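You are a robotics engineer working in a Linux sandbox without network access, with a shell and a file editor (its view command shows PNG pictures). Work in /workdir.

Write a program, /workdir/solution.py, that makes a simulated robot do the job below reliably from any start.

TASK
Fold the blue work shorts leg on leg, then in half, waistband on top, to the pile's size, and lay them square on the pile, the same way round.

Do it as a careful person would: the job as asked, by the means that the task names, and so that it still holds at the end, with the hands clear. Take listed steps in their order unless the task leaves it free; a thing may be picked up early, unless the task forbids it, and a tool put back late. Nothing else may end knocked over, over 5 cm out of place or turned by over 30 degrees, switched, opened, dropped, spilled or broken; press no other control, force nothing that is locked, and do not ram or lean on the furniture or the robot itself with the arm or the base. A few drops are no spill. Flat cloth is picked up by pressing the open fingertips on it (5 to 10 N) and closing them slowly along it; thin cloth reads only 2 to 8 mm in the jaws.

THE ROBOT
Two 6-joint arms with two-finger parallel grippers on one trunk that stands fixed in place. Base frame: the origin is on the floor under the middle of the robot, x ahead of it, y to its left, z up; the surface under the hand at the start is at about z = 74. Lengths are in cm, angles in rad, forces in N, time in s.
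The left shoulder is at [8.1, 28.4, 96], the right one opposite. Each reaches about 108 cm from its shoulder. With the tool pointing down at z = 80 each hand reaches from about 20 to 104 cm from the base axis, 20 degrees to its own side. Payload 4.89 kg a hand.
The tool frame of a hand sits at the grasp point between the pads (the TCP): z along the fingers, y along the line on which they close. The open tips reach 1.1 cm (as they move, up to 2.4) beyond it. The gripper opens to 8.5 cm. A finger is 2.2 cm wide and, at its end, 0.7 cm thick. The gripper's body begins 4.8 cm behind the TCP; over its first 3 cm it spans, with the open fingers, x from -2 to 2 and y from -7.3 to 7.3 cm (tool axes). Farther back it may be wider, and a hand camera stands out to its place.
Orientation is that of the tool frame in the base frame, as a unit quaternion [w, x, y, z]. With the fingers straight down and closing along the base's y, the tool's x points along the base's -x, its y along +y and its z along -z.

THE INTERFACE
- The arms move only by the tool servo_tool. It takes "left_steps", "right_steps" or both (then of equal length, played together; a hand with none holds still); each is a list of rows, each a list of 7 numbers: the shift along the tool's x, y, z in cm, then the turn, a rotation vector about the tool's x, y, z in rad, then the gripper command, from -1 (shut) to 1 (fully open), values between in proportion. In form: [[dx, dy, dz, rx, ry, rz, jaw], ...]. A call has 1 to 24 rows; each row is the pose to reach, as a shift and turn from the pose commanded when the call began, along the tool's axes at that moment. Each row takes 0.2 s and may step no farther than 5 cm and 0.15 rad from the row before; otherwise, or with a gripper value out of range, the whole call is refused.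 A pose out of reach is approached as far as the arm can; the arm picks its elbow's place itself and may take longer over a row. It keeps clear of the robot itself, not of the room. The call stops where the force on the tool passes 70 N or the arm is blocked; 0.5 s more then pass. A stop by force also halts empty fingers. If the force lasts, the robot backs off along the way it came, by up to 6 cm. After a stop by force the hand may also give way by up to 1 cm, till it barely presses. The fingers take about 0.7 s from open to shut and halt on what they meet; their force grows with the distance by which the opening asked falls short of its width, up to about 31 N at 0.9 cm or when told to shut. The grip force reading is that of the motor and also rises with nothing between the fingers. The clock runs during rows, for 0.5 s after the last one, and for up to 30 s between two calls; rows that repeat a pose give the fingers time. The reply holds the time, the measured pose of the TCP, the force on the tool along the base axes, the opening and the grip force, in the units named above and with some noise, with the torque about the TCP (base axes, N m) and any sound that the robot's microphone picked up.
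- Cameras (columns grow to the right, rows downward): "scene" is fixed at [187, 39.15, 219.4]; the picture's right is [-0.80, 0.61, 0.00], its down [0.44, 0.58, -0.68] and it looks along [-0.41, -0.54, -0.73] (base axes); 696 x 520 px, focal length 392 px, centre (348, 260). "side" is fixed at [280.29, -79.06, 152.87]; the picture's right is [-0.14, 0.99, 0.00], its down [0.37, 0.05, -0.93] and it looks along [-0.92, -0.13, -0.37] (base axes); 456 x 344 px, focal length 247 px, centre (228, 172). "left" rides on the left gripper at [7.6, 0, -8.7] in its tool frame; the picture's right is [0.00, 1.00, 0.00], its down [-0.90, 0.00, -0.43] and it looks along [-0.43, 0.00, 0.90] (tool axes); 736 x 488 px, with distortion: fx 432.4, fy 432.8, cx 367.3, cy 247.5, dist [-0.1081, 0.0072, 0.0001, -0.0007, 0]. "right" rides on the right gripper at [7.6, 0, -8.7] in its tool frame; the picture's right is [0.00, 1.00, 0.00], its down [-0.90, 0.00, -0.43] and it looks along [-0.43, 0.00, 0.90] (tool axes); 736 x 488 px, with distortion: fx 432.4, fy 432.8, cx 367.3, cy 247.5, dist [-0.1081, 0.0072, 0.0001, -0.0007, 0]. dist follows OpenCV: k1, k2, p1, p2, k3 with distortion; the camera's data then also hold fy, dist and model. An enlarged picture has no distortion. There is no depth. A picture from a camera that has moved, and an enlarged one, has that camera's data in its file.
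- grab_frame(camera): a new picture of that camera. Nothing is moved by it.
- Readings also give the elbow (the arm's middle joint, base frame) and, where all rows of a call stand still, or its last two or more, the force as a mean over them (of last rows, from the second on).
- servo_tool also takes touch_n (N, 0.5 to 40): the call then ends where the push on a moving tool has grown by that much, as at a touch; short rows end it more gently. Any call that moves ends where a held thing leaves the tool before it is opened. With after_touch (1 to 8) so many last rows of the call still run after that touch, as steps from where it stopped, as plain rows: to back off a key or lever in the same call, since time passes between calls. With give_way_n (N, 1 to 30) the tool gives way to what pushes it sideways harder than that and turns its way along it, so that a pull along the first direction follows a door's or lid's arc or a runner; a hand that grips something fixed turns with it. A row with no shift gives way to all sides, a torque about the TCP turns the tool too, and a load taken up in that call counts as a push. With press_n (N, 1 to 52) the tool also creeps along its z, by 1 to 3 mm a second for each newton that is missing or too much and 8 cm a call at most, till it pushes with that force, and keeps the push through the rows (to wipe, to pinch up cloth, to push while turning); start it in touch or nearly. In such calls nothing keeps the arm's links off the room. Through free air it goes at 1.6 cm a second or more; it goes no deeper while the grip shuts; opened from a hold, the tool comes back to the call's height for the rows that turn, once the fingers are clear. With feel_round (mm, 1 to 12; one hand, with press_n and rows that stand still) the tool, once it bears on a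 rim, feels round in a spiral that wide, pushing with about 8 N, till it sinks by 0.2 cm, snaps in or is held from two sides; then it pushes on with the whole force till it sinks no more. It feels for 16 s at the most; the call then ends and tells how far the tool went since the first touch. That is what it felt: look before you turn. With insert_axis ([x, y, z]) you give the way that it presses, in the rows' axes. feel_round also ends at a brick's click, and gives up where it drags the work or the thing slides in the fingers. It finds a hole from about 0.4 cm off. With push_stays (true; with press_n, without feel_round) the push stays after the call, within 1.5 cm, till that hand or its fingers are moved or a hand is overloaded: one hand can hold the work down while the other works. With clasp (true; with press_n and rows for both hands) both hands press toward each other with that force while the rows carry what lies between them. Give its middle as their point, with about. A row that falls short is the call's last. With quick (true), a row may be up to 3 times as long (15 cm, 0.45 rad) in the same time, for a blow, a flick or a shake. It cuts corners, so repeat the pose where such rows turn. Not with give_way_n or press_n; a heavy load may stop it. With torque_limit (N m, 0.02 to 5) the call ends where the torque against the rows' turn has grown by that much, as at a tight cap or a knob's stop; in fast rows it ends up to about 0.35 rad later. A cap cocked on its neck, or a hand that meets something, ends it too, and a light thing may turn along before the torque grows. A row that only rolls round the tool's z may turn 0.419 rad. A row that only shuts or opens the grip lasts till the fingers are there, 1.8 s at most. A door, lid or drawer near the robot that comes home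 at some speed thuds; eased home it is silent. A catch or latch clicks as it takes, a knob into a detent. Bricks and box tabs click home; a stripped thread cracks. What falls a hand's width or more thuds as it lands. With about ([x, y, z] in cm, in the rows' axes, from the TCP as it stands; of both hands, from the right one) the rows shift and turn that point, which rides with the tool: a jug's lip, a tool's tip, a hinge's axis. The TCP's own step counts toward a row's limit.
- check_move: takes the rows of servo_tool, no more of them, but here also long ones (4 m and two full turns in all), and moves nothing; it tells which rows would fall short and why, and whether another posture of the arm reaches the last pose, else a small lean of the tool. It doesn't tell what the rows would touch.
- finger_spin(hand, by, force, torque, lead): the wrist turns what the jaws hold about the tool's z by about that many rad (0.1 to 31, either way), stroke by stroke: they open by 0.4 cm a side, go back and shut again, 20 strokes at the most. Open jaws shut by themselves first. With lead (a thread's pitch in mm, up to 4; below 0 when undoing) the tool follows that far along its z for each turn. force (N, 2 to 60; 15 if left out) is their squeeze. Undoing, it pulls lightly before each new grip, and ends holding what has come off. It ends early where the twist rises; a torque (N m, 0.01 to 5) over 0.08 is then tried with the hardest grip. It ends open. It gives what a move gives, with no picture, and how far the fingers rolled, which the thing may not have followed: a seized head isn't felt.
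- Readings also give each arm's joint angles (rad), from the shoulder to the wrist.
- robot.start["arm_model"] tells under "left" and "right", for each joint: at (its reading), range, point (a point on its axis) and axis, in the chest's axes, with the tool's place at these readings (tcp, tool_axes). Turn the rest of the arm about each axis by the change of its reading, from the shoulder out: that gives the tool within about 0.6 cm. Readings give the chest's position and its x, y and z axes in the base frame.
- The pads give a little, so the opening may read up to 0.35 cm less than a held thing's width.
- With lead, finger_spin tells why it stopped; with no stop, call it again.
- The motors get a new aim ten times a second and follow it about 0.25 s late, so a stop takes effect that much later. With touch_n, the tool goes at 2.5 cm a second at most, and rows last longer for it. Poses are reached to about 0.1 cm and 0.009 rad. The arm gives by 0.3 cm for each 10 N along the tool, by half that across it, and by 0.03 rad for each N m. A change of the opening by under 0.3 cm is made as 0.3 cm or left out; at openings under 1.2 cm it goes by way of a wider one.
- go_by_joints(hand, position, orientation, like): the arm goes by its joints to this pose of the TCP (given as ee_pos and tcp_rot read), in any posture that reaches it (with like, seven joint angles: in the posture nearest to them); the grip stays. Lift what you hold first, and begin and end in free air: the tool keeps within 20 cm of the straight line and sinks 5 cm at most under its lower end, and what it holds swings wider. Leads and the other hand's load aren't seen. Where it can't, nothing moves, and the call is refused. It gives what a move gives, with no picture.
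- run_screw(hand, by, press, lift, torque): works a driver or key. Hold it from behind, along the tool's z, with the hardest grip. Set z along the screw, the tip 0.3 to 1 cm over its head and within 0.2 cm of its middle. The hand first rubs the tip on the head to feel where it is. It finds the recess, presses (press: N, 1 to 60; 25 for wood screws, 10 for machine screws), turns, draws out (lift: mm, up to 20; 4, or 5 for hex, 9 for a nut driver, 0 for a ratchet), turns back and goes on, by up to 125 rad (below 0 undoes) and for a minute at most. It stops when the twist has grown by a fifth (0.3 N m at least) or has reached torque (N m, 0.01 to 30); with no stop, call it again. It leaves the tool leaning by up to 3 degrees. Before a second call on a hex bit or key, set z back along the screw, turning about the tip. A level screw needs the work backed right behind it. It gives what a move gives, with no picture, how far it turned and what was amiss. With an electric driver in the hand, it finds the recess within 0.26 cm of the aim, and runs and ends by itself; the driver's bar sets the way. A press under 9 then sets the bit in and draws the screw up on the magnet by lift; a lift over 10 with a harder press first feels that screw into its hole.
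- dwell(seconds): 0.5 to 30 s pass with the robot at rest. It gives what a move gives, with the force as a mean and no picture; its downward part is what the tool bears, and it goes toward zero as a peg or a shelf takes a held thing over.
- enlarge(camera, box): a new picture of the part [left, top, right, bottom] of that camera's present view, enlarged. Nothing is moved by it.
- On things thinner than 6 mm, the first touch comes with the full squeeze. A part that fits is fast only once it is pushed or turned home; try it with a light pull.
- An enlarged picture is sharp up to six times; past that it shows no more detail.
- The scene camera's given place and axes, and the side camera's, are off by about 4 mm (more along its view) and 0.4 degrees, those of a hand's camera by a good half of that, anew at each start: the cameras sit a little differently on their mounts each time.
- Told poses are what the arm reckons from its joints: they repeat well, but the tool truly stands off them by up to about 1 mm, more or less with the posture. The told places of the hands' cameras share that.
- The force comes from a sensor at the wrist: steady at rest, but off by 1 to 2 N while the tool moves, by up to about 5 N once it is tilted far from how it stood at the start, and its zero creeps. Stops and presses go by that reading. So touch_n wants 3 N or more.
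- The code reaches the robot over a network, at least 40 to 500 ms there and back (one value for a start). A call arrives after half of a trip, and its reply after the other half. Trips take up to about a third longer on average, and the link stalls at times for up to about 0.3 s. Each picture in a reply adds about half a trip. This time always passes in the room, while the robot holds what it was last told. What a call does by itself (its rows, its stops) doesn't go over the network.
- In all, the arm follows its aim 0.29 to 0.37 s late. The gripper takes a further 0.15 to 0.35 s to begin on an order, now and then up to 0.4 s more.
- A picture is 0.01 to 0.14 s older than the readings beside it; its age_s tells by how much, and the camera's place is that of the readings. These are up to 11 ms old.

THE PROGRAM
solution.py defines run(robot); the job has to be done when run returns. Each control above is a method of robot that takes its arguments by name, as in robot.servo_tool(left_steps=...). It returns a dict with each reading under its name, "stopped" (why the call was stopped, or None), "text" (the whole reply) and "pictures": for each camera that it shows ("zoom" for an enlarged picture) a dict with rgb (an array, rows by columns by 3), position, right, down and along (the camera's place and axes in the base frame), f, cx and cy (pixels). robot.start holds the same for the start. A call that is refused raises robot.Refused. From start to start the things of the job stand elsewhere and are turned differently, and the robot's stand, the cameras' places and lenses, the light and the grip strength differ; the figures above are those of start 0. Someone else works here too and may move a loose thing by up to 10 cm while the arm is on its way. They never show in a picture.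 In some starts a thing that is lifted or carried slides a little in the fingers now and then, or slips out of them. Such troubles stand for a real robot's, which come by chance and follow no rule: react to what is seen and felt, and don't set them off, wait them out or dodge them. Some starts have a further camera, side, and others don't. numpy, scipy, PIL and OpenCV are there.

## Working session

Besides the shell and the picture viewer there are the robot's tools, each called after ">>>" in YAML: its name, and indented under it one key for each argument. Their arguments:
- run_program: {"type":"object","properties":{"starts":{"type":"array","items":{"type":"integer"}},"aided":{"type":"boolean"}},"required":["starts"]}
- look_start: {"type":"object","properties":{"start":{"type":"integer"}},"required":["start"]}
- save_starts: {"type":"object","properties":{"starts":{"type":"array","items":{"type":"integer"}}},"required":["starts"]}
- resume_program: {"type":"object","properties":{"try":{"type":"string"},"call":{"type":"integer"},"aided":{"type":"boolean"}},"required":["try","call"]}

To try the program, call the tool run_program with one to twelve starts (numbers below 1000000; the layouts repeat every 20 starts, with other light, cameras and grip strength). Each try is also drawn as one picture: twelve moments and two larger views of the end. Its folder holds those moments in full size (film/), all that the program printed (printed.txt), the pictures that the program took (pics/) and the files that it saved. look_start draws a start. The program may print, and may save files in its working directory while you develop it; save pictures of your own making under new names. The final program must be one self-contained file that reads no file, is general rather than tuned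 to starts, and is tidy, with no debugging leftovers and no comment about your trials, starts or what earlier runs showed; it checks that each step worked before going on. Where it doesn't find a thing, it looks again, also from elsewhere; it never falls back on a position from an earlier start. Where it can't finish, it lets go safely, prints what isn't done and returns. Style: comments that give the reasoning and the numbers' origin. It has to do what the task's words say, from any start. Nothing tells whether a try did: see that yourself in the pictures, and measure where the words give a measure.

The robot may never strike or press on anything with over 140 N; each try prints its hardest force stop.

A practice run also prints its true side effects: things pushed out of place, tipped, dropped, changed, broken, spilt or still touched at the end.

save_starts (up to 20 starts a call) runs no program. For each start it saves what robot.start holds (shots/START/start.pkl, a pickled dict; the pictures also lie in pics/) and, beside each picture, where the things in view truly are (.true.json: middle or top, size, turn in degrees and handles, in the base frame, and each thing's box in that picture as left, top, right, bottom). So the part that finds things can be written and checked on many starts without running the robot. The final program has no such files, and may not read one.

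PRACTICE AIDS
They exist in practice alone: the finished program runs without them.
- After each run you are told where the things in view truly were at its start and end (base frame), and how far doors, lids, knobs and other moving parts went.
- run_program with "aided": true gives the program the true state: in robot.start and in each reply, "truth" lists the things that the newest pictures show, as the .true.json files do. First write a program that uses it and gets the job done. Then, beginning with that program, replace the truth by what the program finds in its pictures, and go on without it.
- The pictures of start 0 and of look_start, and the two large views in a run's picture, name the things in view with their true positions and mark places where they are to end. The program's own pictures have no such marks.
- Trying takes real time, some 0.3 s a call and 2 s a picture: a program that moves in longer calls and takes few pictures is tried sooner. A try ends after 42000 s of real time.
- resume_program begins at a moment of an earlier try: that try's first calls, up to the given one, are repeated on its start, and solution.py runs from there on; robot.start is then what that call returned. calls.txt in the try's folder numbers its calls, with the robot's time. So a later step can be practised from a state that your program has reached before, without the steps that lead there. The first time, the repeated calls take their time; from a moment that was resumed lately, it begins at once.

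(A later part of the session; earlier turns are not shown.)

```bash
cd /workdir; cat src/a_base.py src/b_see.py
```

```text
"""Fold the blue work shorts and lay them on the pile.

1. Look at the pile and at the shorts with the hand cameras.
2. Pinch the left edge with both hands and lay the left half on the right half.
3. Pinch the packet at two points of the second fold line, one pile length from the
   waistband, and lift it: it folds in half under its own weight.
4. Set the hanging ends down at the pile's far side and trail the fold toward the
   robot, which leaves the legs underneath and the waistband on top.
5. Pat the corners of the fold flat, take the hands away and check the edges.

Lengths are in cm, angles in degrees unless rad is said, forces in N.
"""
import itertools
from collections import namedtuple

import cv2
import numpy as np
from scipy.optimize import least_squares
from scipy.signal import fftconvolve
from scipy.spatial import cKDTree
from scipy.spatial.transform import Rotation, Slerp

HANDS = ("left", "right")
TABLE = 74.0        # height of the table top, from the robot's description
CLOTH = 0.5         # two layers of canvas, as they lie
OPEN = 8.5          # widest opening of the jaws
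SHUT = 0.0
LONG_STEP = 4.6     # a row may be 5 cm long; the rest is left for the arm's errors

# Position of the TCP, orientation of the tool, opening of the jaws.
Pose = namedtuple("Pose", "at rot gap")


class Unfinished(Exception):
    """The job can't go on; the text says why."""


# ---------------------------------------------------------------- geometry

def turn(axis, degrees):
    return Rotation.from_euler(axis, degrees, degrees=True)


def attitude(yaw=0.0, lean=0.0):
    """Fingers down, closing along y at yaw 0, leaning about the line they close on.

    Such a lean keeps both tips level. A positive one raises the hand camera."""
    return turn("z", yaw) * turn("y", lean + 180)


def tip_length(gap):
    """How far the tips reach beyond the TCP: the fingers swing forward as they shut.

    The two ends are from the gripper's description; between them the tips go on an arc."""
    return float(np.interp(gap, [0, 2, 4, 6, OPEN], [2.4, 2.37, 2.2, 1.85, 1.1]))


def touching(point, rot, gap):
    """The pose in which the lowest part of the 2.2 cm wide tips is at the point.

    That is the tip's middle when upright, and its corner from a lean of 0.15 rad on."""
    corner = -1.1 * np.clip(rot.apply([1, 0, 0])[2] / 0.15, -1, 1)
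    return Pose(point - rot.apply([corner, 0, tip_length(gap)]), rot, gap)


def shifted(pose, shift, gap=None):
    return Pose(pose.at + shift, pose.rot, pose.gap if gap is None else gap)


def between(a, b, shares):
    """Poses on the straight way from a to b; the jaws take b's opening at once."""
    blend = Slerp([0, 1], Rotation.concatenate([a.rot, b.rot]))
    return [Pose(a.at + (b.at - a.at) * s, blend(s), b.gap) for s in shares]


class Frame:
    """Axes on the table that go with a garment: u toward its waistband, v to the left."""

    def __init__(self, x, y, yaw=0.0):
        self.origin, self.yaw, self.rot = np.array([x, y], float), yaw, turn("z", yaw)
        self.axes = self.rot.as_matrix()[:2, :2]

    def to_base(self, uv):
        return self.origin + np.asarray(uv) @ self.axes.T

    def to_own(self, xy):
        return (np.asarray(xy) - self.origin) @ self.axes

    def point(self, u, v, z):
        return np.append(self.to_base([u, v]), z)

    def moved(self, u, v, yaw=0.0):
        return Frame(*self.to_base([u, v]), self.yaw + yaw)


# ---------------------------------------------------------------- seeing

CELL = 0.2          # grid of the plan views; a pixel covers about 0.12 cm of the table
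# The tint log(blue / green) hardly changes with the light. It is 0 on the white table,
# about +0.35 on the shorts and -0.2 on the pile; the limits lie half way.
BLUE, BEIGE = 0.17, -0.1

# Cells that a thing covers, and those of its outline that were seen (base frame).
Shape = namedtuple("Shape", "area cells rim seen")


class View:
    """A picture, sorted into blue, beige, and hidden by the hand's own fingers."""

    def __init__(self, picture, hand_pose=None):
        self.camera = picture
        # Blurred against the grain, and lifted so that nearly black pixels have no tint.
        rgb = cv2.GaussianBlur(picture["rgb"].astype(np.float32), (0, 0), 1.0) + 8
        tint = np.log(rgb[..., 2] / rgb[..., 1])
        # Most of what is bright is the white table, which gives the camera's colour cast.
        bright = rgb.min(axis=2) >= np.percentile(rgb.min(axis=2), 90)
        tint -= np.clip(np.median(tint[bright]), -0.08, 0.08)
        # In deep shade white card has the pile's tint too, so beige has to be light as well.
        light = rgb[..., 0] / np.median(rgb[bright][:, 0])
        self.colour = {"blue": np.float32(tint > BLUE),
                       "beige": np.float32((tint < BEIGE) & (light > 0.45)),
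                       "shaded beige": np.float32(tint < BEIGE)}
        self.clear = np.ones(tint.shape, np.float32)
        if hand_pose is not None:
            self.hide_fingers(hand_pose)
        # Nothing can be said of the pile where the shorts cover it.
        self.sight = {"blue": self.clear, "beige": self.clear * (tint <= BLUE),
                      "shaded beige": self.clear * (tint <= BLUE) * (light > 0.2)}

    def hide_fingers(self, pose):
        """Blank the hull of each finger and its links: the gripper's measures and 2 mm more."""
        half, tip = pose.gap / 2, tip_length(pose.gap) + 0.2
        # Cuts across a finger from tip to body: half width, inner and outer face, tool z.
        cuts = [(1.3, half - 0.2, half + 1.1, tip), (1.6, half - 0.2, half + 2.0, tip - 3.5),
                (2.2, min(half - 0.2, 2.5), 7.5, -4.8)]
        for sign, stretch in itertools.product((-1, 1), (cuts[:2], cuts[1:])):
            corners = [[face * x, sign * y, z] for x, inner, outer, z in stretch
                       for y in (inner, outer) for face in (-1, 1)]
            pixels = np.stack(self.project(pose.at + pose.rot.apply(corners)), axis=1)
            cv2.fillConvexPoly(self.clear, cv2.convexHull(np.int32(pixels)), 0)

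    def sideways_error(self, pose):
        """How far the black fingers seem to lie from the tool's middle, along its y.

        That is the error of the camera's mounting; mirroring the fingers finds it."""
        y, z = np.meshgrid(np.linspace(-8, 8, 801), np.arange(-2.5, tip_length(pose.gap), 0.05))
        faces = pose.at + np.dstack([np.full_like(y, 1.1), y, z]) @ pose.rot.as_matrix().T
        seen = cv2.remap(self.camera["rgb"], *self.project(faces), cv2.INTER_LINEAR)
        black = np.float32(cv2.blur(seen, (5, 3)).max(axis=2) < 55)
        agreement = fftconvolve(black, black, axes=1).sum(axis=0)
        errors = np.linspace(-8, 8, len(agreement))
        likely = np.abs(errors) < 0.7       # three times the stated error
        in_sight = agreement.max() > 1000   # samples, which make 1 square cm of finger
        return errors[likely][agreement[likely].argmax()] if in_sight else 0.0

    def project(self, points):
        cam = self.camera
        rays = points - cam["position"]
        depth = np.maximum(rays @ cam["along"], 0.1)
        x, y = rays @ cam["right"] / depth, rays @ cam["down"] / depth
        k1, k2 = cam["dist"][:2] if "dist" in cam else (0, 0)
        r2 = np.minimum(x * x + y * y, 2.0)     # the picture's corners lie at 1.4
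        bend = 1 + k1 * r2 + k2 * r2 * r2
        return (np.float32(x * bend * cam["f"] + cam["cx"]),
                np.float32(y * bend * cam.get("fy", cam["f"]) + cam["cy"]))

    def plan(self, colour, points):
        """For each point of a grid: does it show that colour, and is it in sight?"""
        pixels = self.project(points)
        sight = cv2.remap(self.sight[colour], *pixels, cv2.INTER_LINEAR) > 0.99
        return cv2.remap(self.colour[colour], *pixels, cv2.INTER_LINEAR) * sight, sight


def level_grid(middle, z, reach):
    steps = np.arange(-reach, reach, CELL)
    x, y = np.meshgrid(middle[0] + steps, middle[1] + steps, indexing="ij")
    return np.stack([x, y, np.full_like(x, z)], axis=-1)


def shapes(views, colour, middle, z, reach=55):
    """The patches of a colour at height z round a place, the largest first."""
    grid = level_grid(middle, z, reach)
    votes, sight = np.sum([view.plan(colour, grid) for view in views], axis=0)
    small, wide = np.ones((3, 3), np.uint8), np.ones((7, 7), np.uint8)
    covered = cv2.morphologyEx(np.uint8(votes > sight / 2), cv2.MORPH_OPEN, small)
    covered = cv2.morphologyEx(covered, cv2.MORPH_CLOSE, wide)      # the sheen along creases
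    sure = cv2.erode(np.uint8(sight > 0), wide, borderValue=0) > 0
    found = []
    for contour in cv2.findContours(covered, cv2.RETR_EXTERNAL, cv2.CHAIN_APPROX_NONE)[0]:
        if cv2.contourArea(contour) * CELL ** 2 < 20:       # specks and small packets
            continue
        patch = cv2.drawContours(np.zeros_like(covered), [contour], 0, 1, cv2.FILLED)
        # The cells on both sides of the outline, so that their mean lies on it.
        rim = cv2.morphologyEx(patch, cv2.MORPH_GRADIENT, small) > 0
        found.append(Shape(patch.sum() * CELL ** 2, grid[patch > 0][:, :2],
                           grid[rim & sure][:, :2], (rim & sure).sum() / rim.sum()))
    return sorted(found, key=lambda shape: -shape.area)


def misfit(outline, frame, rim):
    """How far each seen point lies from an outline that is given in the frame's axes."""
    return cKDTree(outline).query(frame.to_own(rim))[0]


def minimise(gaps, count):
    """The small changes (cm, degrees) that make the gaps least, heedless of outliers."""
    def slopes(p):      # over a whole cell, since finer steps only see the grid
        return np.transpose([gaps(p + d) - gaps(p - d) for d in np.eye(count) * CELL]) / (2 * CELL)

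    return least_squares(gaps, np.zeros(count), slopes, loss="soft_l1", f_scale=0.3).x


def match(outline, frame, rim):
    """The frame that lays an outline best on the seen points.

    It is sought up to 12 cm from the given one, since a thing may be moved by 10."""
    tree, some = cKDTree(outline), rim[::4]

    def gaps(trial):
        return tree.query(trial.to_own(some))[0]

    steps = np.arange(-12, 12.1, 1.5)
    rough = min((frame.moved(u, v) for u in steps for v in steps),
                key=lambda trial: np.minimum(gaps(trial), 3).mean())
    return rough.moved(*minimise(lambda p: gaps(rough.moved(*p)), 3))


def side(points, axis, sign, low, high):
    """Place and slant of the outermost edge along an axis, between two limits across it.

    Gives the place at the middle of that stretch, and the edge's turn about z."""
    middle, marks = (low + high) / 2, []
    points = points[sign * (points[:, axis] - points[:, axis].mean()) > -3]     # not the far side
    for at in np.arange(low, high + 0.01, 0.5):
        strip = sign * points[np.abs(points[:, 1 - axis] - at) < 0.25, axis]
        if len(strip):      # an outline is up to three cells thick
            marks.append((at - middle, sign * strip[strip > strip.max() - 0.6].mean()))
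    if len(marks) < max(3, (high - low) * 0.8):     # less than 40 % of it is in sight
        return np.nan, np.nan
    across, place = np.array(marks).T
    fit = least_squares(lambda p: p[0] + p[1] * across - place, [np.median(place), 0],
                        loss="cauchy", f_scale=0.2)
    return fit.x[0], np.degrees(np.arctan(fit.x[1])) * (1 if axis else -1)


class Shorts:
    """The open shorts: a frame at the middle of the hem, their outline and measures."""

    def __init__(self, shape):
        frame = self.mirror_axis(shape)
        rim = frame.to_own(shape.rim)
        self.half_width = (np.percentile(rim[:, 1], 99) - np.percentile(rim[:, 1], 1)) / 2
        halves = np.column_stack([rim[:, 0], np.abs(rim[:, 1])])
        # Clear of the gap between the legs, and of the hips, which narrow to 60 %.
        hem = side(halves, 0, -1, 0.2 * self.half_width, 0.9 * self.half_width)[0]
        top = side(halves, 0, 1, 0, 0.5 * self.half_width)[0]
        self.length = top - hem
        self.frame = frame.moved(np.nan_to_num(hem), 0)
        rim = self.frame.to_own(shape.rim)
        self.skew = np.percentile(misfit(rim * [1, -1], self.frame, shape.rim), 75)
        # With its mirror image, so that each side fills in what a finger hid of the other.
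        self.outline = np.vstack([rim, rim * [1, -1]])

    @staticmethod
    def mirror_axis(shape):
        """The line about which the outline is its own mirror image, toward the waistband."""
        middle = shape.cells.mean(axis=0)
        tree, some = cKDTree(shape.rim), shape.rim[::5]

        def gaps(v, yaw):
            frame = Frame(*middle, yaw).moved(0, v)
            return tree.query(frame.to_base(frame.to_own(some) * [1, -1]))[0]

        rough = min(range(-90, 90, 3), key=lambda yaw: gaps(0, yaw).mean())
        v, more = minimise(lambda p: gaps(p[0], rough + p[1]), 2)
        frame = Frame(*middle, rough + more).moved(0, v)
        # On that line the cloth lies toward the waistband, since the legs part.
        cells = frame.to_own(shape.cells)
        ahead = cells[np.abs(cells[:, 1]) < 1, 0].mean() > 0
        return frame if ahead else frame.moved(0, 0, 180)

    def edge(self, u):
        """Half the width at u from the hem."""
        return side(self.outline, 1, 1, u - 1.5, u + 1.5)[0]


class Pile:
    """The top garment of the pile: a frame at its near left corner, and its measures."""

    ROUNDING = 0.5      # the outline is that of its round edges, this far under its top

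    def __init__(self, shape, top):
        self.top, self.middle = top, shape.cells.mean(axis=0)
        yaw = (cv2.minAreaRect(np.float32(shape.cells))[2] + 45) % 90 - 45
        frame = Frame(*self.middle, yaw)
        for _ in range(2):
            rim = frame.to_own(shape.rim)
            (u0, v0), (u1, v1) = rim.min(axis=0), rim.max(axis=0)
            # The two folds are its straight edges; 3 cm are left out at the round corners.
            near, near_turn = side(rim, 0, -1, v0 + 5, v1 - 3)
            left, left_turn = side(rim, 1, 1, u0 + 3, u1 - 3)
            far = side(rim, 0, 1, v1 - 16, v1 - 3)[0]
            corner = frame.moved(*np.nan_to_num([near, left, (near_turn + left_turn) / 2]))
            frame = frame.moved(0, 0, corner.yaw - frame.yaw)
        self.frame, self.outline = corner, corner.to_own(shape.rim)
        self.length, self.width = far - near, -np.percentile(self.outline[:, 1], 0.5)
        # The waistband is narrower than the legs and reaches past their hems, which leaves
        # one corner of the garment's rectangle bare. That tells the way round.
        cells = corner.to_own(shape.cells)
        self.waistband_far = not np.any(
            np.hypot(cells[:, 0] - self.length, cells[:, 1] + self.width) < 5)
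```

```bash
cd /workdir; cat src/c_move.py
```

```text
# ---------------------------------------------------------------- moving

class Reach:
    """Joint angles and clearances of the two arms, from the robot's own arm model.

    The hands work 22 cm apart and across the robot's middle, so how each one leans
    decides whether the arms get past each other."""

    # Radii of the links, in the order of links(); with them the robot's own check
    # lets the arms come within 1.3 cm of each other and 2 cm of themselves.
    RADII = np.array([6.5, 6.5, 5.5, 6.0, 4.3, 5.0, 5.0, 4.5, 3.0, 2.5])
    ENOUGH = 2.5        # more room than this is no better
    ERROR = 1.0         # the arm model is good to 0.6 cm, and the links aren't quite round

    def __init__(self, start):
        self.chest = np.array(start["chest position"]), np.array(start["chest axes"]).T
        self.model = {}
        for hand in HANDS:
            model = {key: np.array(value) for key, value in start["arm_model"][hand].items()}
            moving = model["range"][:, 1] > model["range"][:, 0]
            for key in ("at", "range", "point", "axis"):
                model[key] = model[key][moving]
            self.model[hand] = model

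    def forward(self, hand, angles):
        """TCP, tool axes, and the joints' points and axes, for rows of joint angles."""
        model, (shift, rot) = self.model[hand], self.chest
        rot = np.tile(rot, (len(angles), 1, 1))
        points, axes = [], []
        for axis, point, change in zip(model["axis"], model["point"], (angles - model["at"]).T):
            points.append(rot @ point + shift)
            axes.append(rot @ axis)
            rot = rot @ Rotation.from_rotvec(np.outer(change, axis)).as_matrix()
            shift = points[-1] - rot @ point
        return (rot @ model["tcp"] + shift, rot @ model["tool_axes"].T,
                np.stack(points, axis=1), np.stack(axes, axis=1))

    def solve(self, hand, poses):
        """Joint angles by damped least squares, and the room left to the joints' ends."""
        model, lever = self.model[hand], 30     # 1 rad of the tool weighs as 30 cm
        at, rot = np.array([p.at for p in poses]), Rotation.concatenate([p.rot for p in poses])
        angles = np.tile(model["at"], (len(poses), 1))
        for _ in range(60):
            tcp, tool, points, axes = self.forward(hand, angles)
            twist = (rot * Rotation.from_matrix(tool).inv()).as_rotvec()
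            error = np.hstack([at - tcp, lever * twist])
            effect = np.concatenate([np.cross(axes, tcp[:, None] - points), lever * axes], axis=2)
            step = np.linalg.solve(effect @ effect.transpose(0, 2, 1) + 4 * np.eye(6),
                                   effect @ error[..., None])[..., 0]
            step *= 0.3 / np.maximum(0.3, np.abs(step).max(axis=1, keepdims=True))
            angles = np.clip(angles + step, *model["range"].T)
        # 0.1 rad from a joint's end counts like 1 cm of room.
        room = 10 * np.abs(angles[..., None] - model["range"]).min(axis=(1, 2))
        missed = np.linalg.norm(error, axis=1)
        return angles, np.where(missed > 0.1, -1 - missed, room)

    def links(self, hand, angles):
        """Points along the axis of each link: pose, link, point, xyz."""
        tcp, tool, joint, _ = self.forward(hand, angles)
        base, shoulder, elbow, wrist1, wrist2, wrist3 = joint.transpose(1, 0, 2)
        offset = shoulder - base
        flange = tcp + tool @ [0, 0, -24.2]
        # Pedestal, shoulder, upper arm, elbow, forearm and the two wrist links.
        ends = [(base - [0, 0, 16], base + [0, 0, 2]), (base, shoulder),
                (shoulder, elbow + 0.95 * offset), (elbow + 0.95 * offset, elbow), (elbow, wrist1),
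                (wrist1, wrist2), (wrist2 + 0.15 * (wrist2 - flange), flange)]
        # The gripper's body, its knuckles and the hand camera, in the tool's axes.
        ends += [(tcp + tool @ a, tcp + tool @ b) for a, b in (
            ([0, 0, -26], [0, 0, -9]), ([0, -4, -7], [0, 4, -7]), ([7.6, 0, -9.5], [5, 0, -10.5]))]
        ends = np.array(ends).transpose(2, 0, 1, 3)
        shares = np.linspace(0, 1, 10)[:, None]
        return ends[:, :, :1] * (1 - shares) + ends[:, :, 1:] * shares

    def clearance(self, links_a, part_a, links_b, part_b):
        """The least gap between some links of one arm and some of another, for each pose."""
        a, b = links_a[:, part_a, None, :, None], links_b[:, None, part_b, None, :]
        gaps = np.sqrt(((a - b) ** 2).sum(axis=-1).min(axis=(-1, -2)))
        return (gaps - self.RADII[part_a, None] - self.RADII[None, part_b]).min(axis=(1, 2))

    def choose(self, options):
        """From each hand's (cost, choice, poses), the cheapest pair that has room.

        The poses of all options run in step. Gives the choices and the room in cm."""
        links, room = {}, {}
        for hand in HANDS:
            angles, free = self.solve(hand, [p for option in options[hand] for p in option[2]])
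            parts = self.links(hand, angles)
            # The wrist and the hand against the same arm's shoulder and upper arm.
            free = np.minimum(free, self.clearance(parts, slice(6, 10), parts, slice(0, 3)) - 2)
            links[hand] = np.split(parts, len(options[hand]))
            room[hand] = [part.min() for part in np.split(free, len(options[hand]))]
        best, whole = None, slice(0, 10)
        for (i, left), (k, right) in itertools.product(*(enumerate(options[h]) for h in HANDS)):
            free, cost = min(room["left"][i], room["right"][k], self.ENOUGH), left[0] + right[0]
            if best is None or free - cost > best[0]:
                apart = self.clearance(links["left"][i], whole, links["right"][k], whole)
                free = min(free, apart.min() - 1.3)
                if best is None or free - cost > best[0]:
                    best = free - cost, {"left": left[1], "right": right[1]}, free
        return best[1:]


class Arms:
    """Moves the hands along poses in the base frame, and takes their pictures."""

    def __init__(self, robot):
        self.robot, self.reading = robot, dict(robot.start)
        self.pose = {hand: self.measured(hand) for hand in HANDS}
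        self.reach = Reach(robot.start)
        self.camera_errors = {hand: [] for hand in HANDS}

    def measured(self, hand):
        w, x, y, z = self.reading[hand + "_tcp_rot"]
        return Pose(np.array(self.reading[hand + "_ee_pos"], float),
                    Rotation.from_quat([x, y, z, w]), self.reading[hand + "_gripper_width"])

    def holds(self, hand):
        """Shut jaws read 2 mm or more with cloth between them, and nothing without."""
        return self.pose[hand].gap == SHUT and self.measured(hand).gap > 0.1

    def view(self, camera):
        picture = self.robot.grab_frame(camera=camera)["pictures"][camera]
        if camera not in HANDS:
            return View(picture)
        pose, errors = self.measured(camera), self.camera_errors[camera]
        if pose.gap > OPEN - 0.5:       # high over the table, with light behind the fingers
            errors.append(View(picture).sideways_error(pose))
        place = picture["position"] - pose.rot.apply([0, np.median(errors or [0]), 0])
        return View({**picture, "position": place}, pose)

    def rows(self, hand, poses):
        now = self.pose[hand]
        back = now.rot.inv()
        return [[*map(float, back.apply(p.at - now.at)), *map(float, (back * p.rot).as_rotvec()),
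                 float(np.clip(2 * p.gap / OPEN - 1, -1, 1))] for p in poses]

    def play(self, ways, **manner):
        """Run one pose a row for each hand. Gives why the robot stopped early, or None."""
        for first in range(0, max(map(len, ways.values())), 24):
            part = {hand: way[first:first + 24] for hand, way in ways.items()}
            steps = {hand + "_steps": self.rows(hand, way) for hand, way in part.items()}
            try:
                reply = self.robot.servo_tool(**steps, **manner)
            except self.robot.Refused as why:       # a hand has fallen behind by more than a row
                return str(why)
            self.reading.update(reply)
            for hand, way in part.items():
                # Rows count from the commanded pose. It lies where the hand is, and deeper
                # by the arm's give (about 0.025 cm a newton) when the hand presses.
                found = self.measured(hand)
                astray = (found.rot.inv() * way[-1].rot).magnitude() > 0.03 or reply["stopped"]
                self.pose[hand] = Pose(found.at - [0, 0, 0.025 * manner.get("press_n", 0)],
                                       found.rot if astray else way[-1].rot, way[-1].gap)
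            if reply["stopped"]:
                return reply["stopped"]
        return None

    def through(self, stops, step=4.0):
        """Poses, row by row, that take the hands straight from stop to stop, in step.

        Rows of 4 cm and 0.12 rad keep a fifth under what the robot accepts."""
        ways, last = {hand: [] for hand in stops}, {hand: self.pose[hand] for hand in stops}
        for goals in zip(*stops.values()):
            goals = dict(zip(stops, goals))
            rows = max(max(np.linalg.norm(goals[h].at - last[h].at) / step,
                           (last[h].rot.inv() * goals[h].rot).magnitude() / 0.12) for h in stops)
            shares = np.linspace(0, 1, int(rows) + 2)[1:]
            for hand in stops:
                ways[hand] += between(last[hand], goals[hand], shares)
            last = goals
        return ways

    def try_go(self, stops, step=4.0):
        """Go through free air, to within 1.5 cm. Gives what went wrong, or None."""
        stopped = self.play(self.through(stops, step))
        short = max(np.linalg.norm(self.pose[hand].at - way[-1].at) for hand, way in stops.items())
        return stopped or (f"a hand fell {short:.0f} cm short" if short > 1.5 else None)

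    def go(self, stops, step=4.0):
        trouble = self.try_go(stops, step)
        if trouble:
            raise Unfinished(f"the arms can't make a move ({trouble})")
```

```bash
cd /workdir; cat src/d_job.py
```

```text
# ---------------------------------------------------------------- finding things

LOOK_Z = TABLE + 42     # a hand camera sees 50 x 70 cm from here, over all that stands about
WELL_SEEN = 0.85        # share of an outline that has to be in sight; a finger hides a tenth


def look_pose(frame, u, v, z=LOOK_Z):
    """The camera looks 25 degrees past the fingers; this lean takes most of that back."""
    return Pose(frame.point(u, v, z), frame.rot * attitude(0, 15), OPEN)


def rise_and_go(arms, goals):
    """Up first, so that the way across passes over everything on the table."""
    stops = {}
    for hand, goal in goals.items():
        now = arms.pose[hand]
        up = max(0, min(goal.at[2], TABLE + 30) - now.at[2])
        stops[hand] = [shifted(now, np.append(0.3 * (goal.at - now.at)[:2], up)), goal]
    return arms.try_go(stops)


def shorts_hints(arms):
    """Where to look for the shorts: large blue patches in the room's cameras, then a sweep."""
    for camera in ("scene", "side"):
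        if camera in arms.robot.start["pictures"]:
            for shape in shapes([arms.view(camera)], "blue", (60, 0), TABLE, 60)[:1]:
                if shape.area > 800:    # a third of the open shorts, should an arm hide the rest
                    yield shape.cells.mean(axis=0)
    yield from ((50, 0), (50, 30), (50, -30), (70, 0))


def find_shorts(arms, last_seen=None):
    """Measure the open shorts with both hand cameras, each over one half."""
    for middle in itertools.chain([] if last_seen is None else [last_seen], shorts_hints(arms)):
        for _ in range(3):
            place = Frame(*middle)
            rise_and_go(arms, {"left": look_pose(place, -3, 16),
                               "right": look_pose(place, -3, -16)})
            found = shapes([arms.view(hand) for hand in HANDS], "blue", middle, TABLE + CLOTH)
            if not found or found[0].area < 400:    # less than half a leg
                break
            # Only from within 6 cm of the middle does each camera see past the other's fingers.
            middle = found[0].cells.mean(axis=0)
            if found[0].seen > WELL_SEEN and np.linalg.norm(middle - place.origin) < 6:
                shorts = Shorts(found[0])
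                # Open shorts are their own mirror image, and longer than any folded pair.
                if shorts.skew > 1 or not shorts.length > 30:
                    raise Unfinished("the blue shorts don't lie flat and open")
                return shorts
    raise Unfinished("the blue shorts were not found")


def feel_top(arms, place):
    """The height of what lies at a place, by a light touch with the right hand."""
    rise_and_go(arms, {"right": touching(np.append(place, TABLE + 11), attitude(), SHUT)})
    # At 1.25 cm/s the arm's lag of 0.35 s adds about 12 N to the touch.
    way = [shifted(arms.pose["right"], [0, 0, -down]) for down in np.arange(0.25, 11, 0.25)]
    arms.play({"right": way}, touch_n=4)
    return arms.measured("right").at[2] - tip_length(SHUT)


def find_pile(arms, places, top=None):
    """Measure the pile with the right hand's camera, searching round the places in turn."""
    def candidate(views, middle, z):
        # About half as wide and long as the open shorts; the flat carton is larger.
        found = [s for s in shapes(views, "beige", middle, z, 40) if 250 < s.area < 1100]
        return min(found, key=lambda s: np.linalg.norm(s.cells.mean(axis=0) - middle), default=None)

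    def view_from(middle, v):
        rise_and_go(arms, {"right": look_pose(Frame(*middle), 6, v, LOOK_Z + 4)})
        return arms.view("right")

    def measure(views, middle, z):
        shape = candidate(views, middle, z - Pile.ROUNDING)
        pile = Pile(shape, z) if shape is not None and shape.seen > WELL_SEEN else None
        # Sizes that such shorts can have when folded twice.
        return pile if pile and 20 < pile.length < 36 and 22 < pile.width < 40 else None

    for place in places:
        shape = candidate([view_from(place, 0)], place, TABLE + 2)
        if shape is None:
            continue
        middle = shape.cells.mean(axis=0)
        # Two pictures, since the fingers hide a part of each.
        views = [view_from(middle, v) for v in (7, -7)]
        pile = measure(views, middle, top or TABLE + 3)
        if pile and not top:
            pile = measure(views, middle, feel_top(arms, pile.middle))
        if pile and pile.top > TABLE + 1:       # anything lower is no folded garment
            return pile
    raise Unfinished("the pile was not found")


def pile_places(first):
    """A first guess, then the table round it, one camera's width apart."""
    return [np.add(first, step) for step in ((0, 0), (0, -22), (22, 0), (22, 25), (22, -22))]


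def lies_as_seen(arms, outline, frame, z, reach=22):
    """Do the hand cameras show the cloth's edges where they were? Also gives those edges.

    Of at least 6 cm of edge, most has to fit within 1.2 cm, twice the error of two views."""
    rims = {}
    for hand in HANDS:
        found = shapes([arms.view(hand)], "blue", arms.pose[hand].at, z, reach)
        rims[hand] = found[0].rim if found else np.empty((0, 2))
    rim = np.vstack(list(rims.values()))
    return len(rim) > 60 and np.percentile(misfit(outline, frame, rim), 70) < 1.2, rims


# ---------------------------------------------------------------- pinching

def press(arms, **manner):
    """Press the open tips on the cloth, till both hands feel the table under it.

    The task asks for 5 to 10 N; the wrist sensor may read a little less."""
    for _ in range(8):
        stopped = arms.play({hand: [arms.pose[hand]] * 5 for hand in HANDS}, **manner)
        if stopped:
            raise Unfinished(f"pressing on the cloth was stopped ({stopped})")
        if all(arms.reading[hand + "_wrist_force"][2] > 4.5 for hand in HANDS):
            return
    raise Unfinished("the hands feel no table under the cloth")


def pinch(arms, inward, **manner):
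    """Shut slowly while pressing; inward moves each hand by that share of the closing."""
    ways = {}
    for hand in HANDS:
        start = arms.pose[hand]
        ways[hand] = []
        for gap in [*np.linspace(start.gap, 0.4, 8)[1:], SHUT, SHUT]:
            # The tips grow longer as they shut, so the hand draws back by as much.
            back = start.rot.apply([0, 0, tip_length(start.gap) - tip_length(gap)])
            shift = back + inward[hand] * (start.gap - max(gap, 0.4))
            # The jaws can't be set finely under 1.2 cm, so from there they are just shut.
            ways[hand].append(shifted(start, shift, gap if gap > 1.2 else SHUT))
    arms.play(ways, **manner)
    return all(arms.holds(hand) for hand in HANDS)


def let_go(arms, gap=4.0, rise=6.0):
    """Open where the hands are, which takes three rows, and draw them up out of the cloth."""
    now = arms.pose
    arms.play({hand: [shifted(now[hand], [0, 0, z], max(gap, now[hand].gap))
                      for z in (0.2, 0.4, 0.6, 1.5, 3, rise)] for hand in HANDS})


# ---------------------------------------------------------------- leg on leg

EDGE_GAP = 3.4      # opening for a pinch at the edge; a wider one leaves a flap turned over
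# The leg needs a little more way, for the bend below the tips. At the waist the thick
# centre fold takes up as much.
OVERSHOOT = {"left": -0.2, "right": 0.5}


def edge_grasp(shorts, u, edge, lean):
    """Tips just over the cloth, the outer one 3 mm outside its left edge."""
    rot = shorts.frame.rot * attitude(0, lean)
    point = shorts.frame.point(u, edge, TABLE + 0.7) + rot.apply([0, 0.3 - EDGE_GAP / 2, 0])
    return touching(point, rot, EDGE_GAP)


def arc_over(frame, hand, start, roll):
    """From a pose on the left of the frame's u axis to its mirror image on the right.

    The arc is flatter than a half circle, so that the cloth stays slack and the lower
    half isn't pulled. The hand rolls its wrist ahead of the cloth on the way, which
    also takes it clear of the other arm, and ends 2 cm higher than it began."""
    u, v = frame.to_own(start.at[:2])
    way = []
    for share in np.linspace(0, 1, 25)[1:]:
        swing = np.pi * share
        at = frame.point(u, v * np.cos(swing) - OVERSHOOT[hand] * share,
                         start.at[2] + 0.65 * v * abs(np.sin(swing)) ** 1.3 + 1.9 * share)
        rolled = turn("x", np.interp(share, [0, 0.25, 0.7, 1], [0, roll, roll, 0]))
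        way.append(Pose(at, frame.rot * rolled * frame.rot.inv() * start.rot, start.gap))
    return way


def wipe_out(frame, start):
    """Open a little and go out over the edge, which lays the pinched strip flat.

    The tips stay just over the cloth; any lower they would drag the top layer."""
    return [shifted(start, frame.rot.apply([0, -out, up]), 2.5) for out, up in
            ((0, 0), (1, 0), (2, 0.1), (3, 0.3), (4, 0.8), (4.5, 2), (4.5, 4))]


def plan_legs(arms, shorts, spots):
    """Choose each hand's lean and roll, as the arms have room."""
    options = {hand: [] for hand in HANDS}
    for hand, usual in (("left", 20), ("right", 35)):
        for lean, roll in itertools.product((0, 8, -8, 16, -16, 24, -24), (usual, usual - 20)):
            grasp = edge_grasp(shorts, spots[hand], shorts.edge(spots[hand]), lean)
            arc = arc_over(shorts.frame, hand, grasp, roll)
            poses = [shifted(grasp, [0, 0, 3]), grasp, *arc[2::3],
                     wipe_out(shorts.frame, arc[-1])[-1]]
            # Upright fingers pinch best, so each degree of lean has to gain 0.4 mm of room.
            options[hand].append((0.04 * abs(lean) + 0.02 * (usual - roll), (lean, roll), poses))
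    choice, room = arms.reach.choose(options)
    if room < -Reach.ERROR:
        raise Unfinished("the arms can't reach round the shorts where they lie")
    return choice


def near_edges(arms, shorts, spots, sign):
    """The v of the side edge under each hand, or None if the shorts have been moved."""
    unmoved, rims = lies_as_seen(arms, shorts.outline, shorts.frame, TABLE + CLOTH)
    edges = {}
    for hand, u in spots.items():
        from_above = sign * shorts.edge(u)
        near = side(shorts.frame.to_own(rims[hand]), 1, sign, u - 1.5, u + 1.5)[0]
        edges[hand] = near if abs(near - from_above) < 1.5 else from_above
    return edges if unmoved else None


def fold_legs(arms, shorts):
    """Lay the left half on the right half. False: not done, the shorts lie open again."""
    frame = shorts.frame
    # Near enough to the hem and to the waistband that the corners follow the hands.
    spots = {"left": shorts.length - 8.5, "right": 3.5}
    choice = plan_legs(arms, shorts, spots)
    # An error in the middle line counts twice in the fold. So the hands first go the arc
    # backward, 3 cm up at each end, and see both edges from there to about 1 mm.
    back = {}
    for hand, (lean, roll) in choice.items():
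        grasp = edge_grasp(shorts, spots[hand], shorts.edge(spots[hand]), lean)
        arc = arc_over(frame, hand, shifted(grasp, [0, 0, 1]), roll)
        back[hand] = [*arc[:2:-1], shifted(grasp, [0, 0, 3])]
    rise_and_go(arms, {hand: shifted(way[0], [0, 0, 8]) for hand, way in back.items()})
    arms.go({hand: way[:1] for hand, way in back.items()})
    right = near_edges(arms, shorts, spots, -1)
    arms.go(back, step=LONG_STEP)
    left = near_edges(arms, shorts, spots, 1)
    if not (left and right):
        return False
    arms.go({h: [edge_grasp(shorts, spots[h], left[h], choice[h][0])] for h in HANDS}, step=1.5)
    press(arms, press_n=7)
    # The inner tip stays put while the outer one scoops the edge toward it.
    inward = {hand: arms.pose[hand].rot.apply([0, -0.5, 0]) for hand in HANDS}
    if not (lies_as_seen(arms, shorts.outline, frame, TABLE + CLOTH)[0]
            and pinch(arms, inward, press_n=7)):
        let_go(arms, EDGE_GAP, 4)
        return False
    arcs = {h: arc_over(frame.moved(0, (left[h] + right[h]) / 2), h, arms.pose[h], choice[h][1])
            for h in HANDS}
    if arms.play(arcs):
        # A hand has lost the cloth or was held up. What is loose falls to the side that it
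        # is on, so that decides whether the hands go on or take the rest back.
        row = np.argmin([np.linalg.norm(p.at - arms.pose["right"].at) for p in arcs["right"]])
        if row < len(arcs["right"]) / 2:
            arms.go({hand: arc[row::-1] for hand, arc in arcs.items()}, step=LONG_STEP)
            let_go(arms, EDGE_GAP, 4)
            return False
        arms.go({hand: arc[row:] for hand, arc in arcs.items()}, step=LONG_STEP)
    arms.play({hand: wipe_out(frame, arms.pose[hand]) for hand in HANDS})
    return True


class Packet:
    """The shorts folded leg on leg. Its frame lies at the hem, on the centre fold."""

    def __init__(self, shape, shorts):
        self.shorts = shorts
        crotch = shorts.outline[np.abs(shorts.outline[:, 1]) < 0.3, 0].min()
        fold = np.column_stack([np.arange(crotch, shorts.length, CELL)] * 2) * [1, 0]
        half = np.vstack([shorts.outline[shorts.outline[:, 1] < 0], fold])
        frame = match(half, shorts.frame, shape.rim)
        # Where both halves lie true on each other, the outline is that of one half.
        self.error = np.percentile(misfit(half, frame, shape.rim), 95)
        # The fold and the hem give the direction in a first pass, the origin in a second.
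        # The waistband stands up at the fold and looks askew there, so 5 cm are left out.
        for _ in range(2):
            rim = frame.to_own(shape.rim)
            left, left_turn = side(rim, 1, 1, crotch + 2, shorts.length - 5)
            hem, hem_turn = side(rim, 0, -1, 3 - shorts.half_width, -6)
            frame = frame.moved(*np.nan_to_num([hem, left, (left_turn + hem_turn) / 2]))
        self.frame, self.outline = frame, frame.to_own(shape.rim)
        self.width = -np.percentile(self.outline[:, 1], 0.5)
        # The outer half of the waistband lies flat, so the end is taken there. From the middle
        # that this gives, half the mean of the two measured lengths is laid off.
        end = side(self.outline, 0, 1, -0.58 * shorts.half_width, -0.29 * shorts.half_width)[0]
        end = end if abs(end - shorts.length) < 2 else shorts.length
        self.length = end / 2 + (end + shorts.length) / 4

    def shift_along(self, rim):
        """How far along u the given edges lie from where this outline has them."""
        middle = np.array([self.length, -self.width]) / 2
        seen = match(self.outline, self.frame, rim).to_base(middle)
        return np.clip(self.frame.to_own(seen)[0] - middle[0], -1, 1)

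    def right(self, u):
        """The v of the open side at u. Where a finger hides it, that of the lower half."""
        seen = side(self.outline, 1, -1, u - 1.5, u + 1.5)[0]
        return seen if np.isfinite(seen) else -self.shorts.edge(u)


def find_packet(arms, shorts, frame):
    """Look at the once folded shorts, and check the fold.

    The camera that measures the pile does it, so that its errors cancel."""
    for _ in range(3):
        # The narrow waist half is to show in the gap between the fingers.
        rise_and_go(arms, {"left": look_pose(frame, 30, 22), "right": look_pose(frame, 21, -12)})
        found = shapes([arms.view("right")], "blue", frame.to_base([24, -15]), TABLE + 2 * CLOTH)
        if not found:
            break
        packet = Packet(found[0], shorts)
        if found[0].seen > WELL_SEEN:
            if packet.error > 2.5:      # the task's tolerance for an edge
                raise Unfinished("the legs don't lie true on each other")
            return packet
        frame = packet.frame
    raise Unfinished("the folded shorts were not found again")


# ---------------------------------------------------------------- in half and onto the pile

FOLD_GAP = 6.0      # wide enough to gather all four layers
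CAMERA_SIDE = {"left": 90, "right": -90}    # yaw: closing along u, cameras facing each other
OUTWARD = {"left": 1, "right": -1}          # along v, away from the other hand
# Of the pinches from the packet's sides: near enough that the corners hardly droop. The
# open side gets 1 cm less than the stiff, round centre fold.
INSET = {"left": 4.2, "right": 3.2}
BITE = 3.2          # the fold's rim lies this far behind the tips: half the gathered cloth
FOLD_ROUND = 1.1    # the round of the fold adds the thickness of its four layers to the length
SPREAD = 0.8        # the upper half rolls toward its round centre fold by about its thickness
# Path of the tips (u, height over the pile) in pile lengths; see lay_way().
TRAIL = ((0.6, 1.0), (1.02, 1.0), (0.95, 0.66), (0.58, 0.41), (0.26, 0.16))
TURN_COST = 0.03    # room that each degree away from the first choice has to gain
LAST_HEIGHT = 2.0   # of the tips over the pile when they open: the four layers under them


def fold_grasp(packet, pile, hand, lean):
    """Tips just over the second fold line, and their v. The wrists lean away from each other."""
    u = packet.length - (pile.length - FOLD_ROUND)
    v = (0 if hand == "left" else packet.right(u)) - OUTWARD[hand] * INSET[hand]
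    rot = packet.frame.rot * attitude(CAMERA_SIDE[hand], lean)
    return touching(packet.frame.point(u, v, TABLE + 2 * CLOTH + 0.3), rot, FOLD_GAP), v


def over_pile(pile, hand, tips, lean, pitch):
    """Shut tips at (u, v, height over the pile). A positive pitch points the fingers ahead."""
    rot = pile.frame.rot * turn("y", -pitch) * attitude(CAMERA_SIDE[hand], lean)
    return touching(pile.frame.point(*tips[:2], pile.top + tips[2]), rot, SHUT)


def lay_way(pile, hand, v, lean, pitch):
    """Poses from hanging over the pile to lying down at its near edge.

    From the first one the cameras see the pile. The second is over its far edge; there
    the hands go nearly straight down, till both hanging parts lie on the pile, and then
    toward the robot, dragging them taut. The fingers start out pointing 25 degrees ahead,
    which spares reach and keeps the wrists from what stands behind the pile, and end at
    the given pitch."""
    tips = [(u * pile.length, h * pile.length) for u, h in TRAIL] + [(BITE, LAST_HEIGHT)]
    return [over_pile(pile, hand, (u, v, height), lean, 25 + (pitch - 25) * share)
            for (u, height), share in zip(tips, (0, 0, 0.1, 0.6, 1, 1))]


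def release_way(pile, start, back):
    """Open with the far finger staying put, then back over the fold and up.

    Going back by up to 4 cm, as the arm has room, strokes the gathered cloth flat."""
    return [shifted(start, pile.frame.rot.apply([ahead - share * back, 0, up]), 3.5)
            for share, ahead, up in ((0.15, 0, 0), (0.35, 0, 0), (0.6, 0, 0.2), (0.85, 0, 0.6),
                                     (1, 0.7, 1.8), (0.9, 2.5, 3.5), (0.8, 5, 5))]


def plan_lay(arms, pile, offsets, leans, lift):
    """Choose each hand's lean, last pitch and way back, as the arms have room."""
    options = {hand: [] for hand in HANDS}
    for hand, v in offsets.items():
        for lean, pitch, back in itertools.product(leans[hand], (25, 10, -5, -20), (4, 0)):
            way = lay_way(pile, hand, v, lean, pitch)
            poses = [*lift(hand, lean), *way, *release_way(pile, way[-1], back)[3:5]]
            cost = TURN_COST * (abs(lean - 40) + 25 - pitch) + 0.2 * (4 - back)
            options[hand].append((cost, (lean, pitch, back), poses))
    choice, room = arms.reach.choose(options)
    if room < -Reach.ERROR:
        raise Unfinished("the arms can't reach the pile where it lies")
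    return choice


def pile_moved(arms, pile):
    """Look past the hanging shorts at the pile. If it lies elsewhere now, take that over."""
    views = [arms.view(hand) for hand in HANDS]
    found = shapes(views, "shaded beige", pile.middle, pile.top - Pile.ROUNDING, 28)
    shape = min(found, key=lambda s: np.linalg.norm(s.cells - pile.middle, axis=1).min(),
                default=None)
    if shape is None or len(shape.rim) < 100:       # under 10 cm of edge tell nothing
        return False
    frame = match(pile.outline, pile.frame, shape.rim)
    middle = frame.to_base(pile.frame.to_own(pile.middle))
    # Shadows add false edges, so it is the share of edges that fit that counts. These
    # slanting views are good to about 1 cm, so a smaller shift is left to the earlier ones.
    before, now = (np.mean(misfit(pile.outline, f, shape.rim) < 0.9) for f in (pile.frame, frame))
    if now < max(0.6, before + 0.15) or np.linalg.norm(middle - pile.middle) < 1.3:
        return False
    pile.middle, pile.frame = middle, frame
    return True


def pinch_fold_line(arms, packet, grasp):
    """Pinch all layers at the given poses. False: the packet has moved, or wasn't caught."""
    arms.go({hand: [shifted(pose, [0, 0, 12])] for hand, pose in grasp.items()})
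    unmoved, rims = lies_as_seen(arms, packet.outline, packet.frame, TABLE + 2 * CLOTH, 35)
    if not unmoved:
        return False
    # From here u runs across the pictures, where the fingers calibrate the cameras. That
    # halves the error of the fold line, which counts twice between waistband and hem.
    along = packet.frame.rot.apply([packet.shift_along(np.vstack(list(rims.values()))), 0, 0])
    grasp = {hand: shifted(pose, along) for hand, pose in grasp.items()}
    arms.go({hand: [shifted(pose, [0, 0, 3]), pose] for hand, pose in grasp.items()}, step=3)
    # The hands lean, but are to press straight down; one axis has to serve for both.
    down = np.mean([pose.rot.inv().apply([0, 0, -1]) for pose in grasp.values()], axis=0)
    manner = {"press_n": 8, "insert_axis": [float(x) for x in down / np.linalg.norm(down)]}
    press(arms, **manner)
    if pinch(arms, {hand: np.zeros(3) for hand in HANDS}, **manner):
        return True
    let_go(arms, FOLD_GAP)
    return False


def pat_corners(arms, pile, offsets):
    """Press the fold's corners flat: outside the pinches they stand up to 4 cm high.

    The shut tips come down about 2 cm from both edges, to the height of four layers."""
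    options = {hand: [] for hand in HANDS}
    # Pitched by more than 35 degrees, the gripper's body would reach lower than its tips.
    for hand, lean, pitch in itertools.product(HANDS, (40, 25), (25, 10, -5, -20, -35)):
        v = offsets[hand] + 1.5 * OUTWARD[hand]
        way = [over_pile(pile, hand, (2, v, height), lean, pitch) for height in (5.5, 0.8)]
        change = np.degrees((arms.pose[hand].rot.inv() * way[0].rot).magnitude())
        options[hand].append((TURN_COST * change, way, way))
    ways, _ = arms.reach.choose(options)
    above = {hand: way[:1] for hand, way in ways.items()}
    if not arms.try_go(above, step=2):
        arms.play(arms.through({hand: way[1:] for hand, way in ways.items()}, 0.5), touch_n=8)
        arms.try_go(above, step=1.2)


def fold_onto_pile(arms, packet, pile):
    """Fold in half and lay on the pile. False: not done, the packet is on the table again."""
    shift = (packet.width - pile.width) / 2 - SPREAD        # middle on middle
    offsets = {hand: fold_grasp(packet, pile, hand, 0)[1] + shift for hand in HANDS}

    def lift(hand, lean):
        grasp = fold_grasp(packet, pile, hand, lean)[0]
        return [grasp, shifted(grasp, [0, 0, pile.length])]

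    def ways():
        return {h: lay_way(pile, h, offsets[h], *choice[h][:2]) for h in HANDS}

    def carry(stops, step):
        return not arms.try_go(stops, step) and all(arms.holds(hand) for hand in HANDS)

    def glide_to(stop, rows):
        # Easing in and out keeps the hanging ends from swinging.
        ease = (1 - np.cos(np.linspace(0, np.pi, rows + 1)[1:])) / 2
        return carry({h: between(arms.pose[h], way[stop], ease) for h, way in ways().items()},
                     LONG_STEP)

    choice = plan_lay(arms, pile, offsets, {"left": (40, 50), "right": (40, 30)}, lift)
    if not pinch_fold_line(arms, packet, {h: lift(h, choice[h][0])[0] for h in HANDS}):
        return False
    low = {hand: shifted(arms.pose[hand], [0, 0, 2]) for hand in HANDS}
    high = {h: shifted(low[h], [0, 0, way[0].at[2] - low[h].at[2]]) for h, way in ways().items()}
    carried = carry({hand: [low[hand], high[hand]] for hand in HANDS}, 3) and glide_to(0, 20)
    if carried and pile_moved(arms, pile):
        choice = plan_lay(arms, pile, offsets, {h: choice[h][:1] for h in HANDS}, lambda *_: [])
    if not (carried and glide_to(1, 10)):       # back to where it was picked up
        arms.go({h: [shifted(high[h], [0, 0, arms.pose[h].at[2] - high[h].at[2]]), low[h]]
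                 for h in HANDS}, step=3)
        let_go(arms, FOLD_GAP)
        return False
    # Under 10 cm/s the cloth settles as fast as it is paid out.
    if not carry({hand: way[2:] for hand, way in ways().items()}, 1.9):
        # The pile bears the shorts by now, so even after a slip they are best laid right down.
        arms.go({hand: way[-1:] for hand, way in ways().items()}, step=1.9)
    arms.play({hand: release_way(pile, arms.pose[hand], choice[hand][2]) for hand in HANDS})
    pat_corners(arms, pile, offsets)
    return True


def inspect(arms, pile):
    """Take the hands away and check the shorts' edges against the pile's. Gives the figures."""
    left, right = arms.pose["left"], arms.pose["right"]
    arms.try_go({"left": [shifted(left, [10, 6, 5]), shifted(left, [22, 30, 20], OPEN)],
                 "right": [shifted(right, [8, 0, 6]), shifted(right, [12, 0, 22], OPEN)]})
    for v in (0, 7, -7):
        rise_and_go(arms, {"right": look_pose(Frame(*pile.middle), 6, v, LOOK_Z + 4)})
        found = shapes([arms.view("right")], "blue", pile.middle, pile.top + 2 * CLOTH, 35)
        if found:
            break
    else:
        raise Unfinished("the shorts aren't seen on the pile")
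    low, high = np.percentile(pile.frame.to_own(found[0].rim), [0.5, 99.5], axis=0)
    out = {"near": -low[0], "far": high[0] - pile.length,
           "left": high[1], "right": -low[1] - pile.width}
    report = ", ".join(f"{name} {cm:+.1f}" for name, cm in out.items())
    # The task allows 2.5 cm inward and 1.5 cm outward; this view errs by up to 0.5 cm.
    if not all(-2.5 < cm < 2.0 for cm in out.values()):
        raise Unfinished(f"their edges lie off the pile's (cm outward: {report})")
    return report


# ---------------------------------------------------------------- the job

ATTEMPTS = 4        # at each pick-up; every one begins with a fresh look


def do_job(arms, to_do):
    """Go through the steps, striking each from the list once it is seen to have worked."""
    shorts = find_shorts(arms)
    # The left half goes onto the right one, so the search begins beside that.
    pile = find_pile(arms, pile_places(shorts.frame.to_base([15, -shorts.half_width - 25])))
    if not pile.waistband_far or max(abs(shorts.frame.yaw), abs(pile.frame.yaw)) > 30:
        raise Unfinished("the shorts and the pile are turned too far from each other")
    for _ in range(ATTEMPTS):
        if fold_legs(arms, shorts):
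            break
        shorts = find_shorts(arms, shorts.frame.to_base([shorts.length / 2, 0]))
    else:
        raise Unfinished("the left leg could not be picked up")
    packet = find_packet(arms, shorts, shorts.frame)
    to_do.pop(0)
    for _ in range(ATTEMPTS):
        pile = find_pile(arms, pile_places(pile.middle), pile.top)
        if fold_onto_pile(arms, packet, pile):
            break
        packet = find_packet(arms, shorts, packet.frame)
    else:
        raise Unfinished("the folded legs could not be picked up")
    to_do.pop(0)
    print(f"Done: the shorts lie folded on the pile (edges, cm outward: {inspect(arms, pile)}).")


def give_up(arms):
    """Lower what the hands hold till it lies on something, and let go of it there."""
    if any(arms.holds(hand) for hand in HANDS):
        down = max(0, min(pose.at[2] for pose in arms.pose.values()) - TABLE - 4)
        stops = {hand: [shifted(pose, [0, 0, -down])] for hand, pose in arms.pose.items()}
        arms.play(arms.through(stops, 0.5), touch_n=6)
    let_go(arms)


def run(robot):
    arms = Arms(robot)
    to_do = ["folding leg on leg", "folding in half", "laying square on the pile"]
    try:
        do_job(arms, to_do)
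    # An outline too scant to be measured ends in one of numpy's errors.
    except (Unfinished, robot.Refused, ValueError, IndexError) as why:
        give_up(arms)
        print(f"Not done: {', '.join(to_do)}. Reason: {why}.")
```

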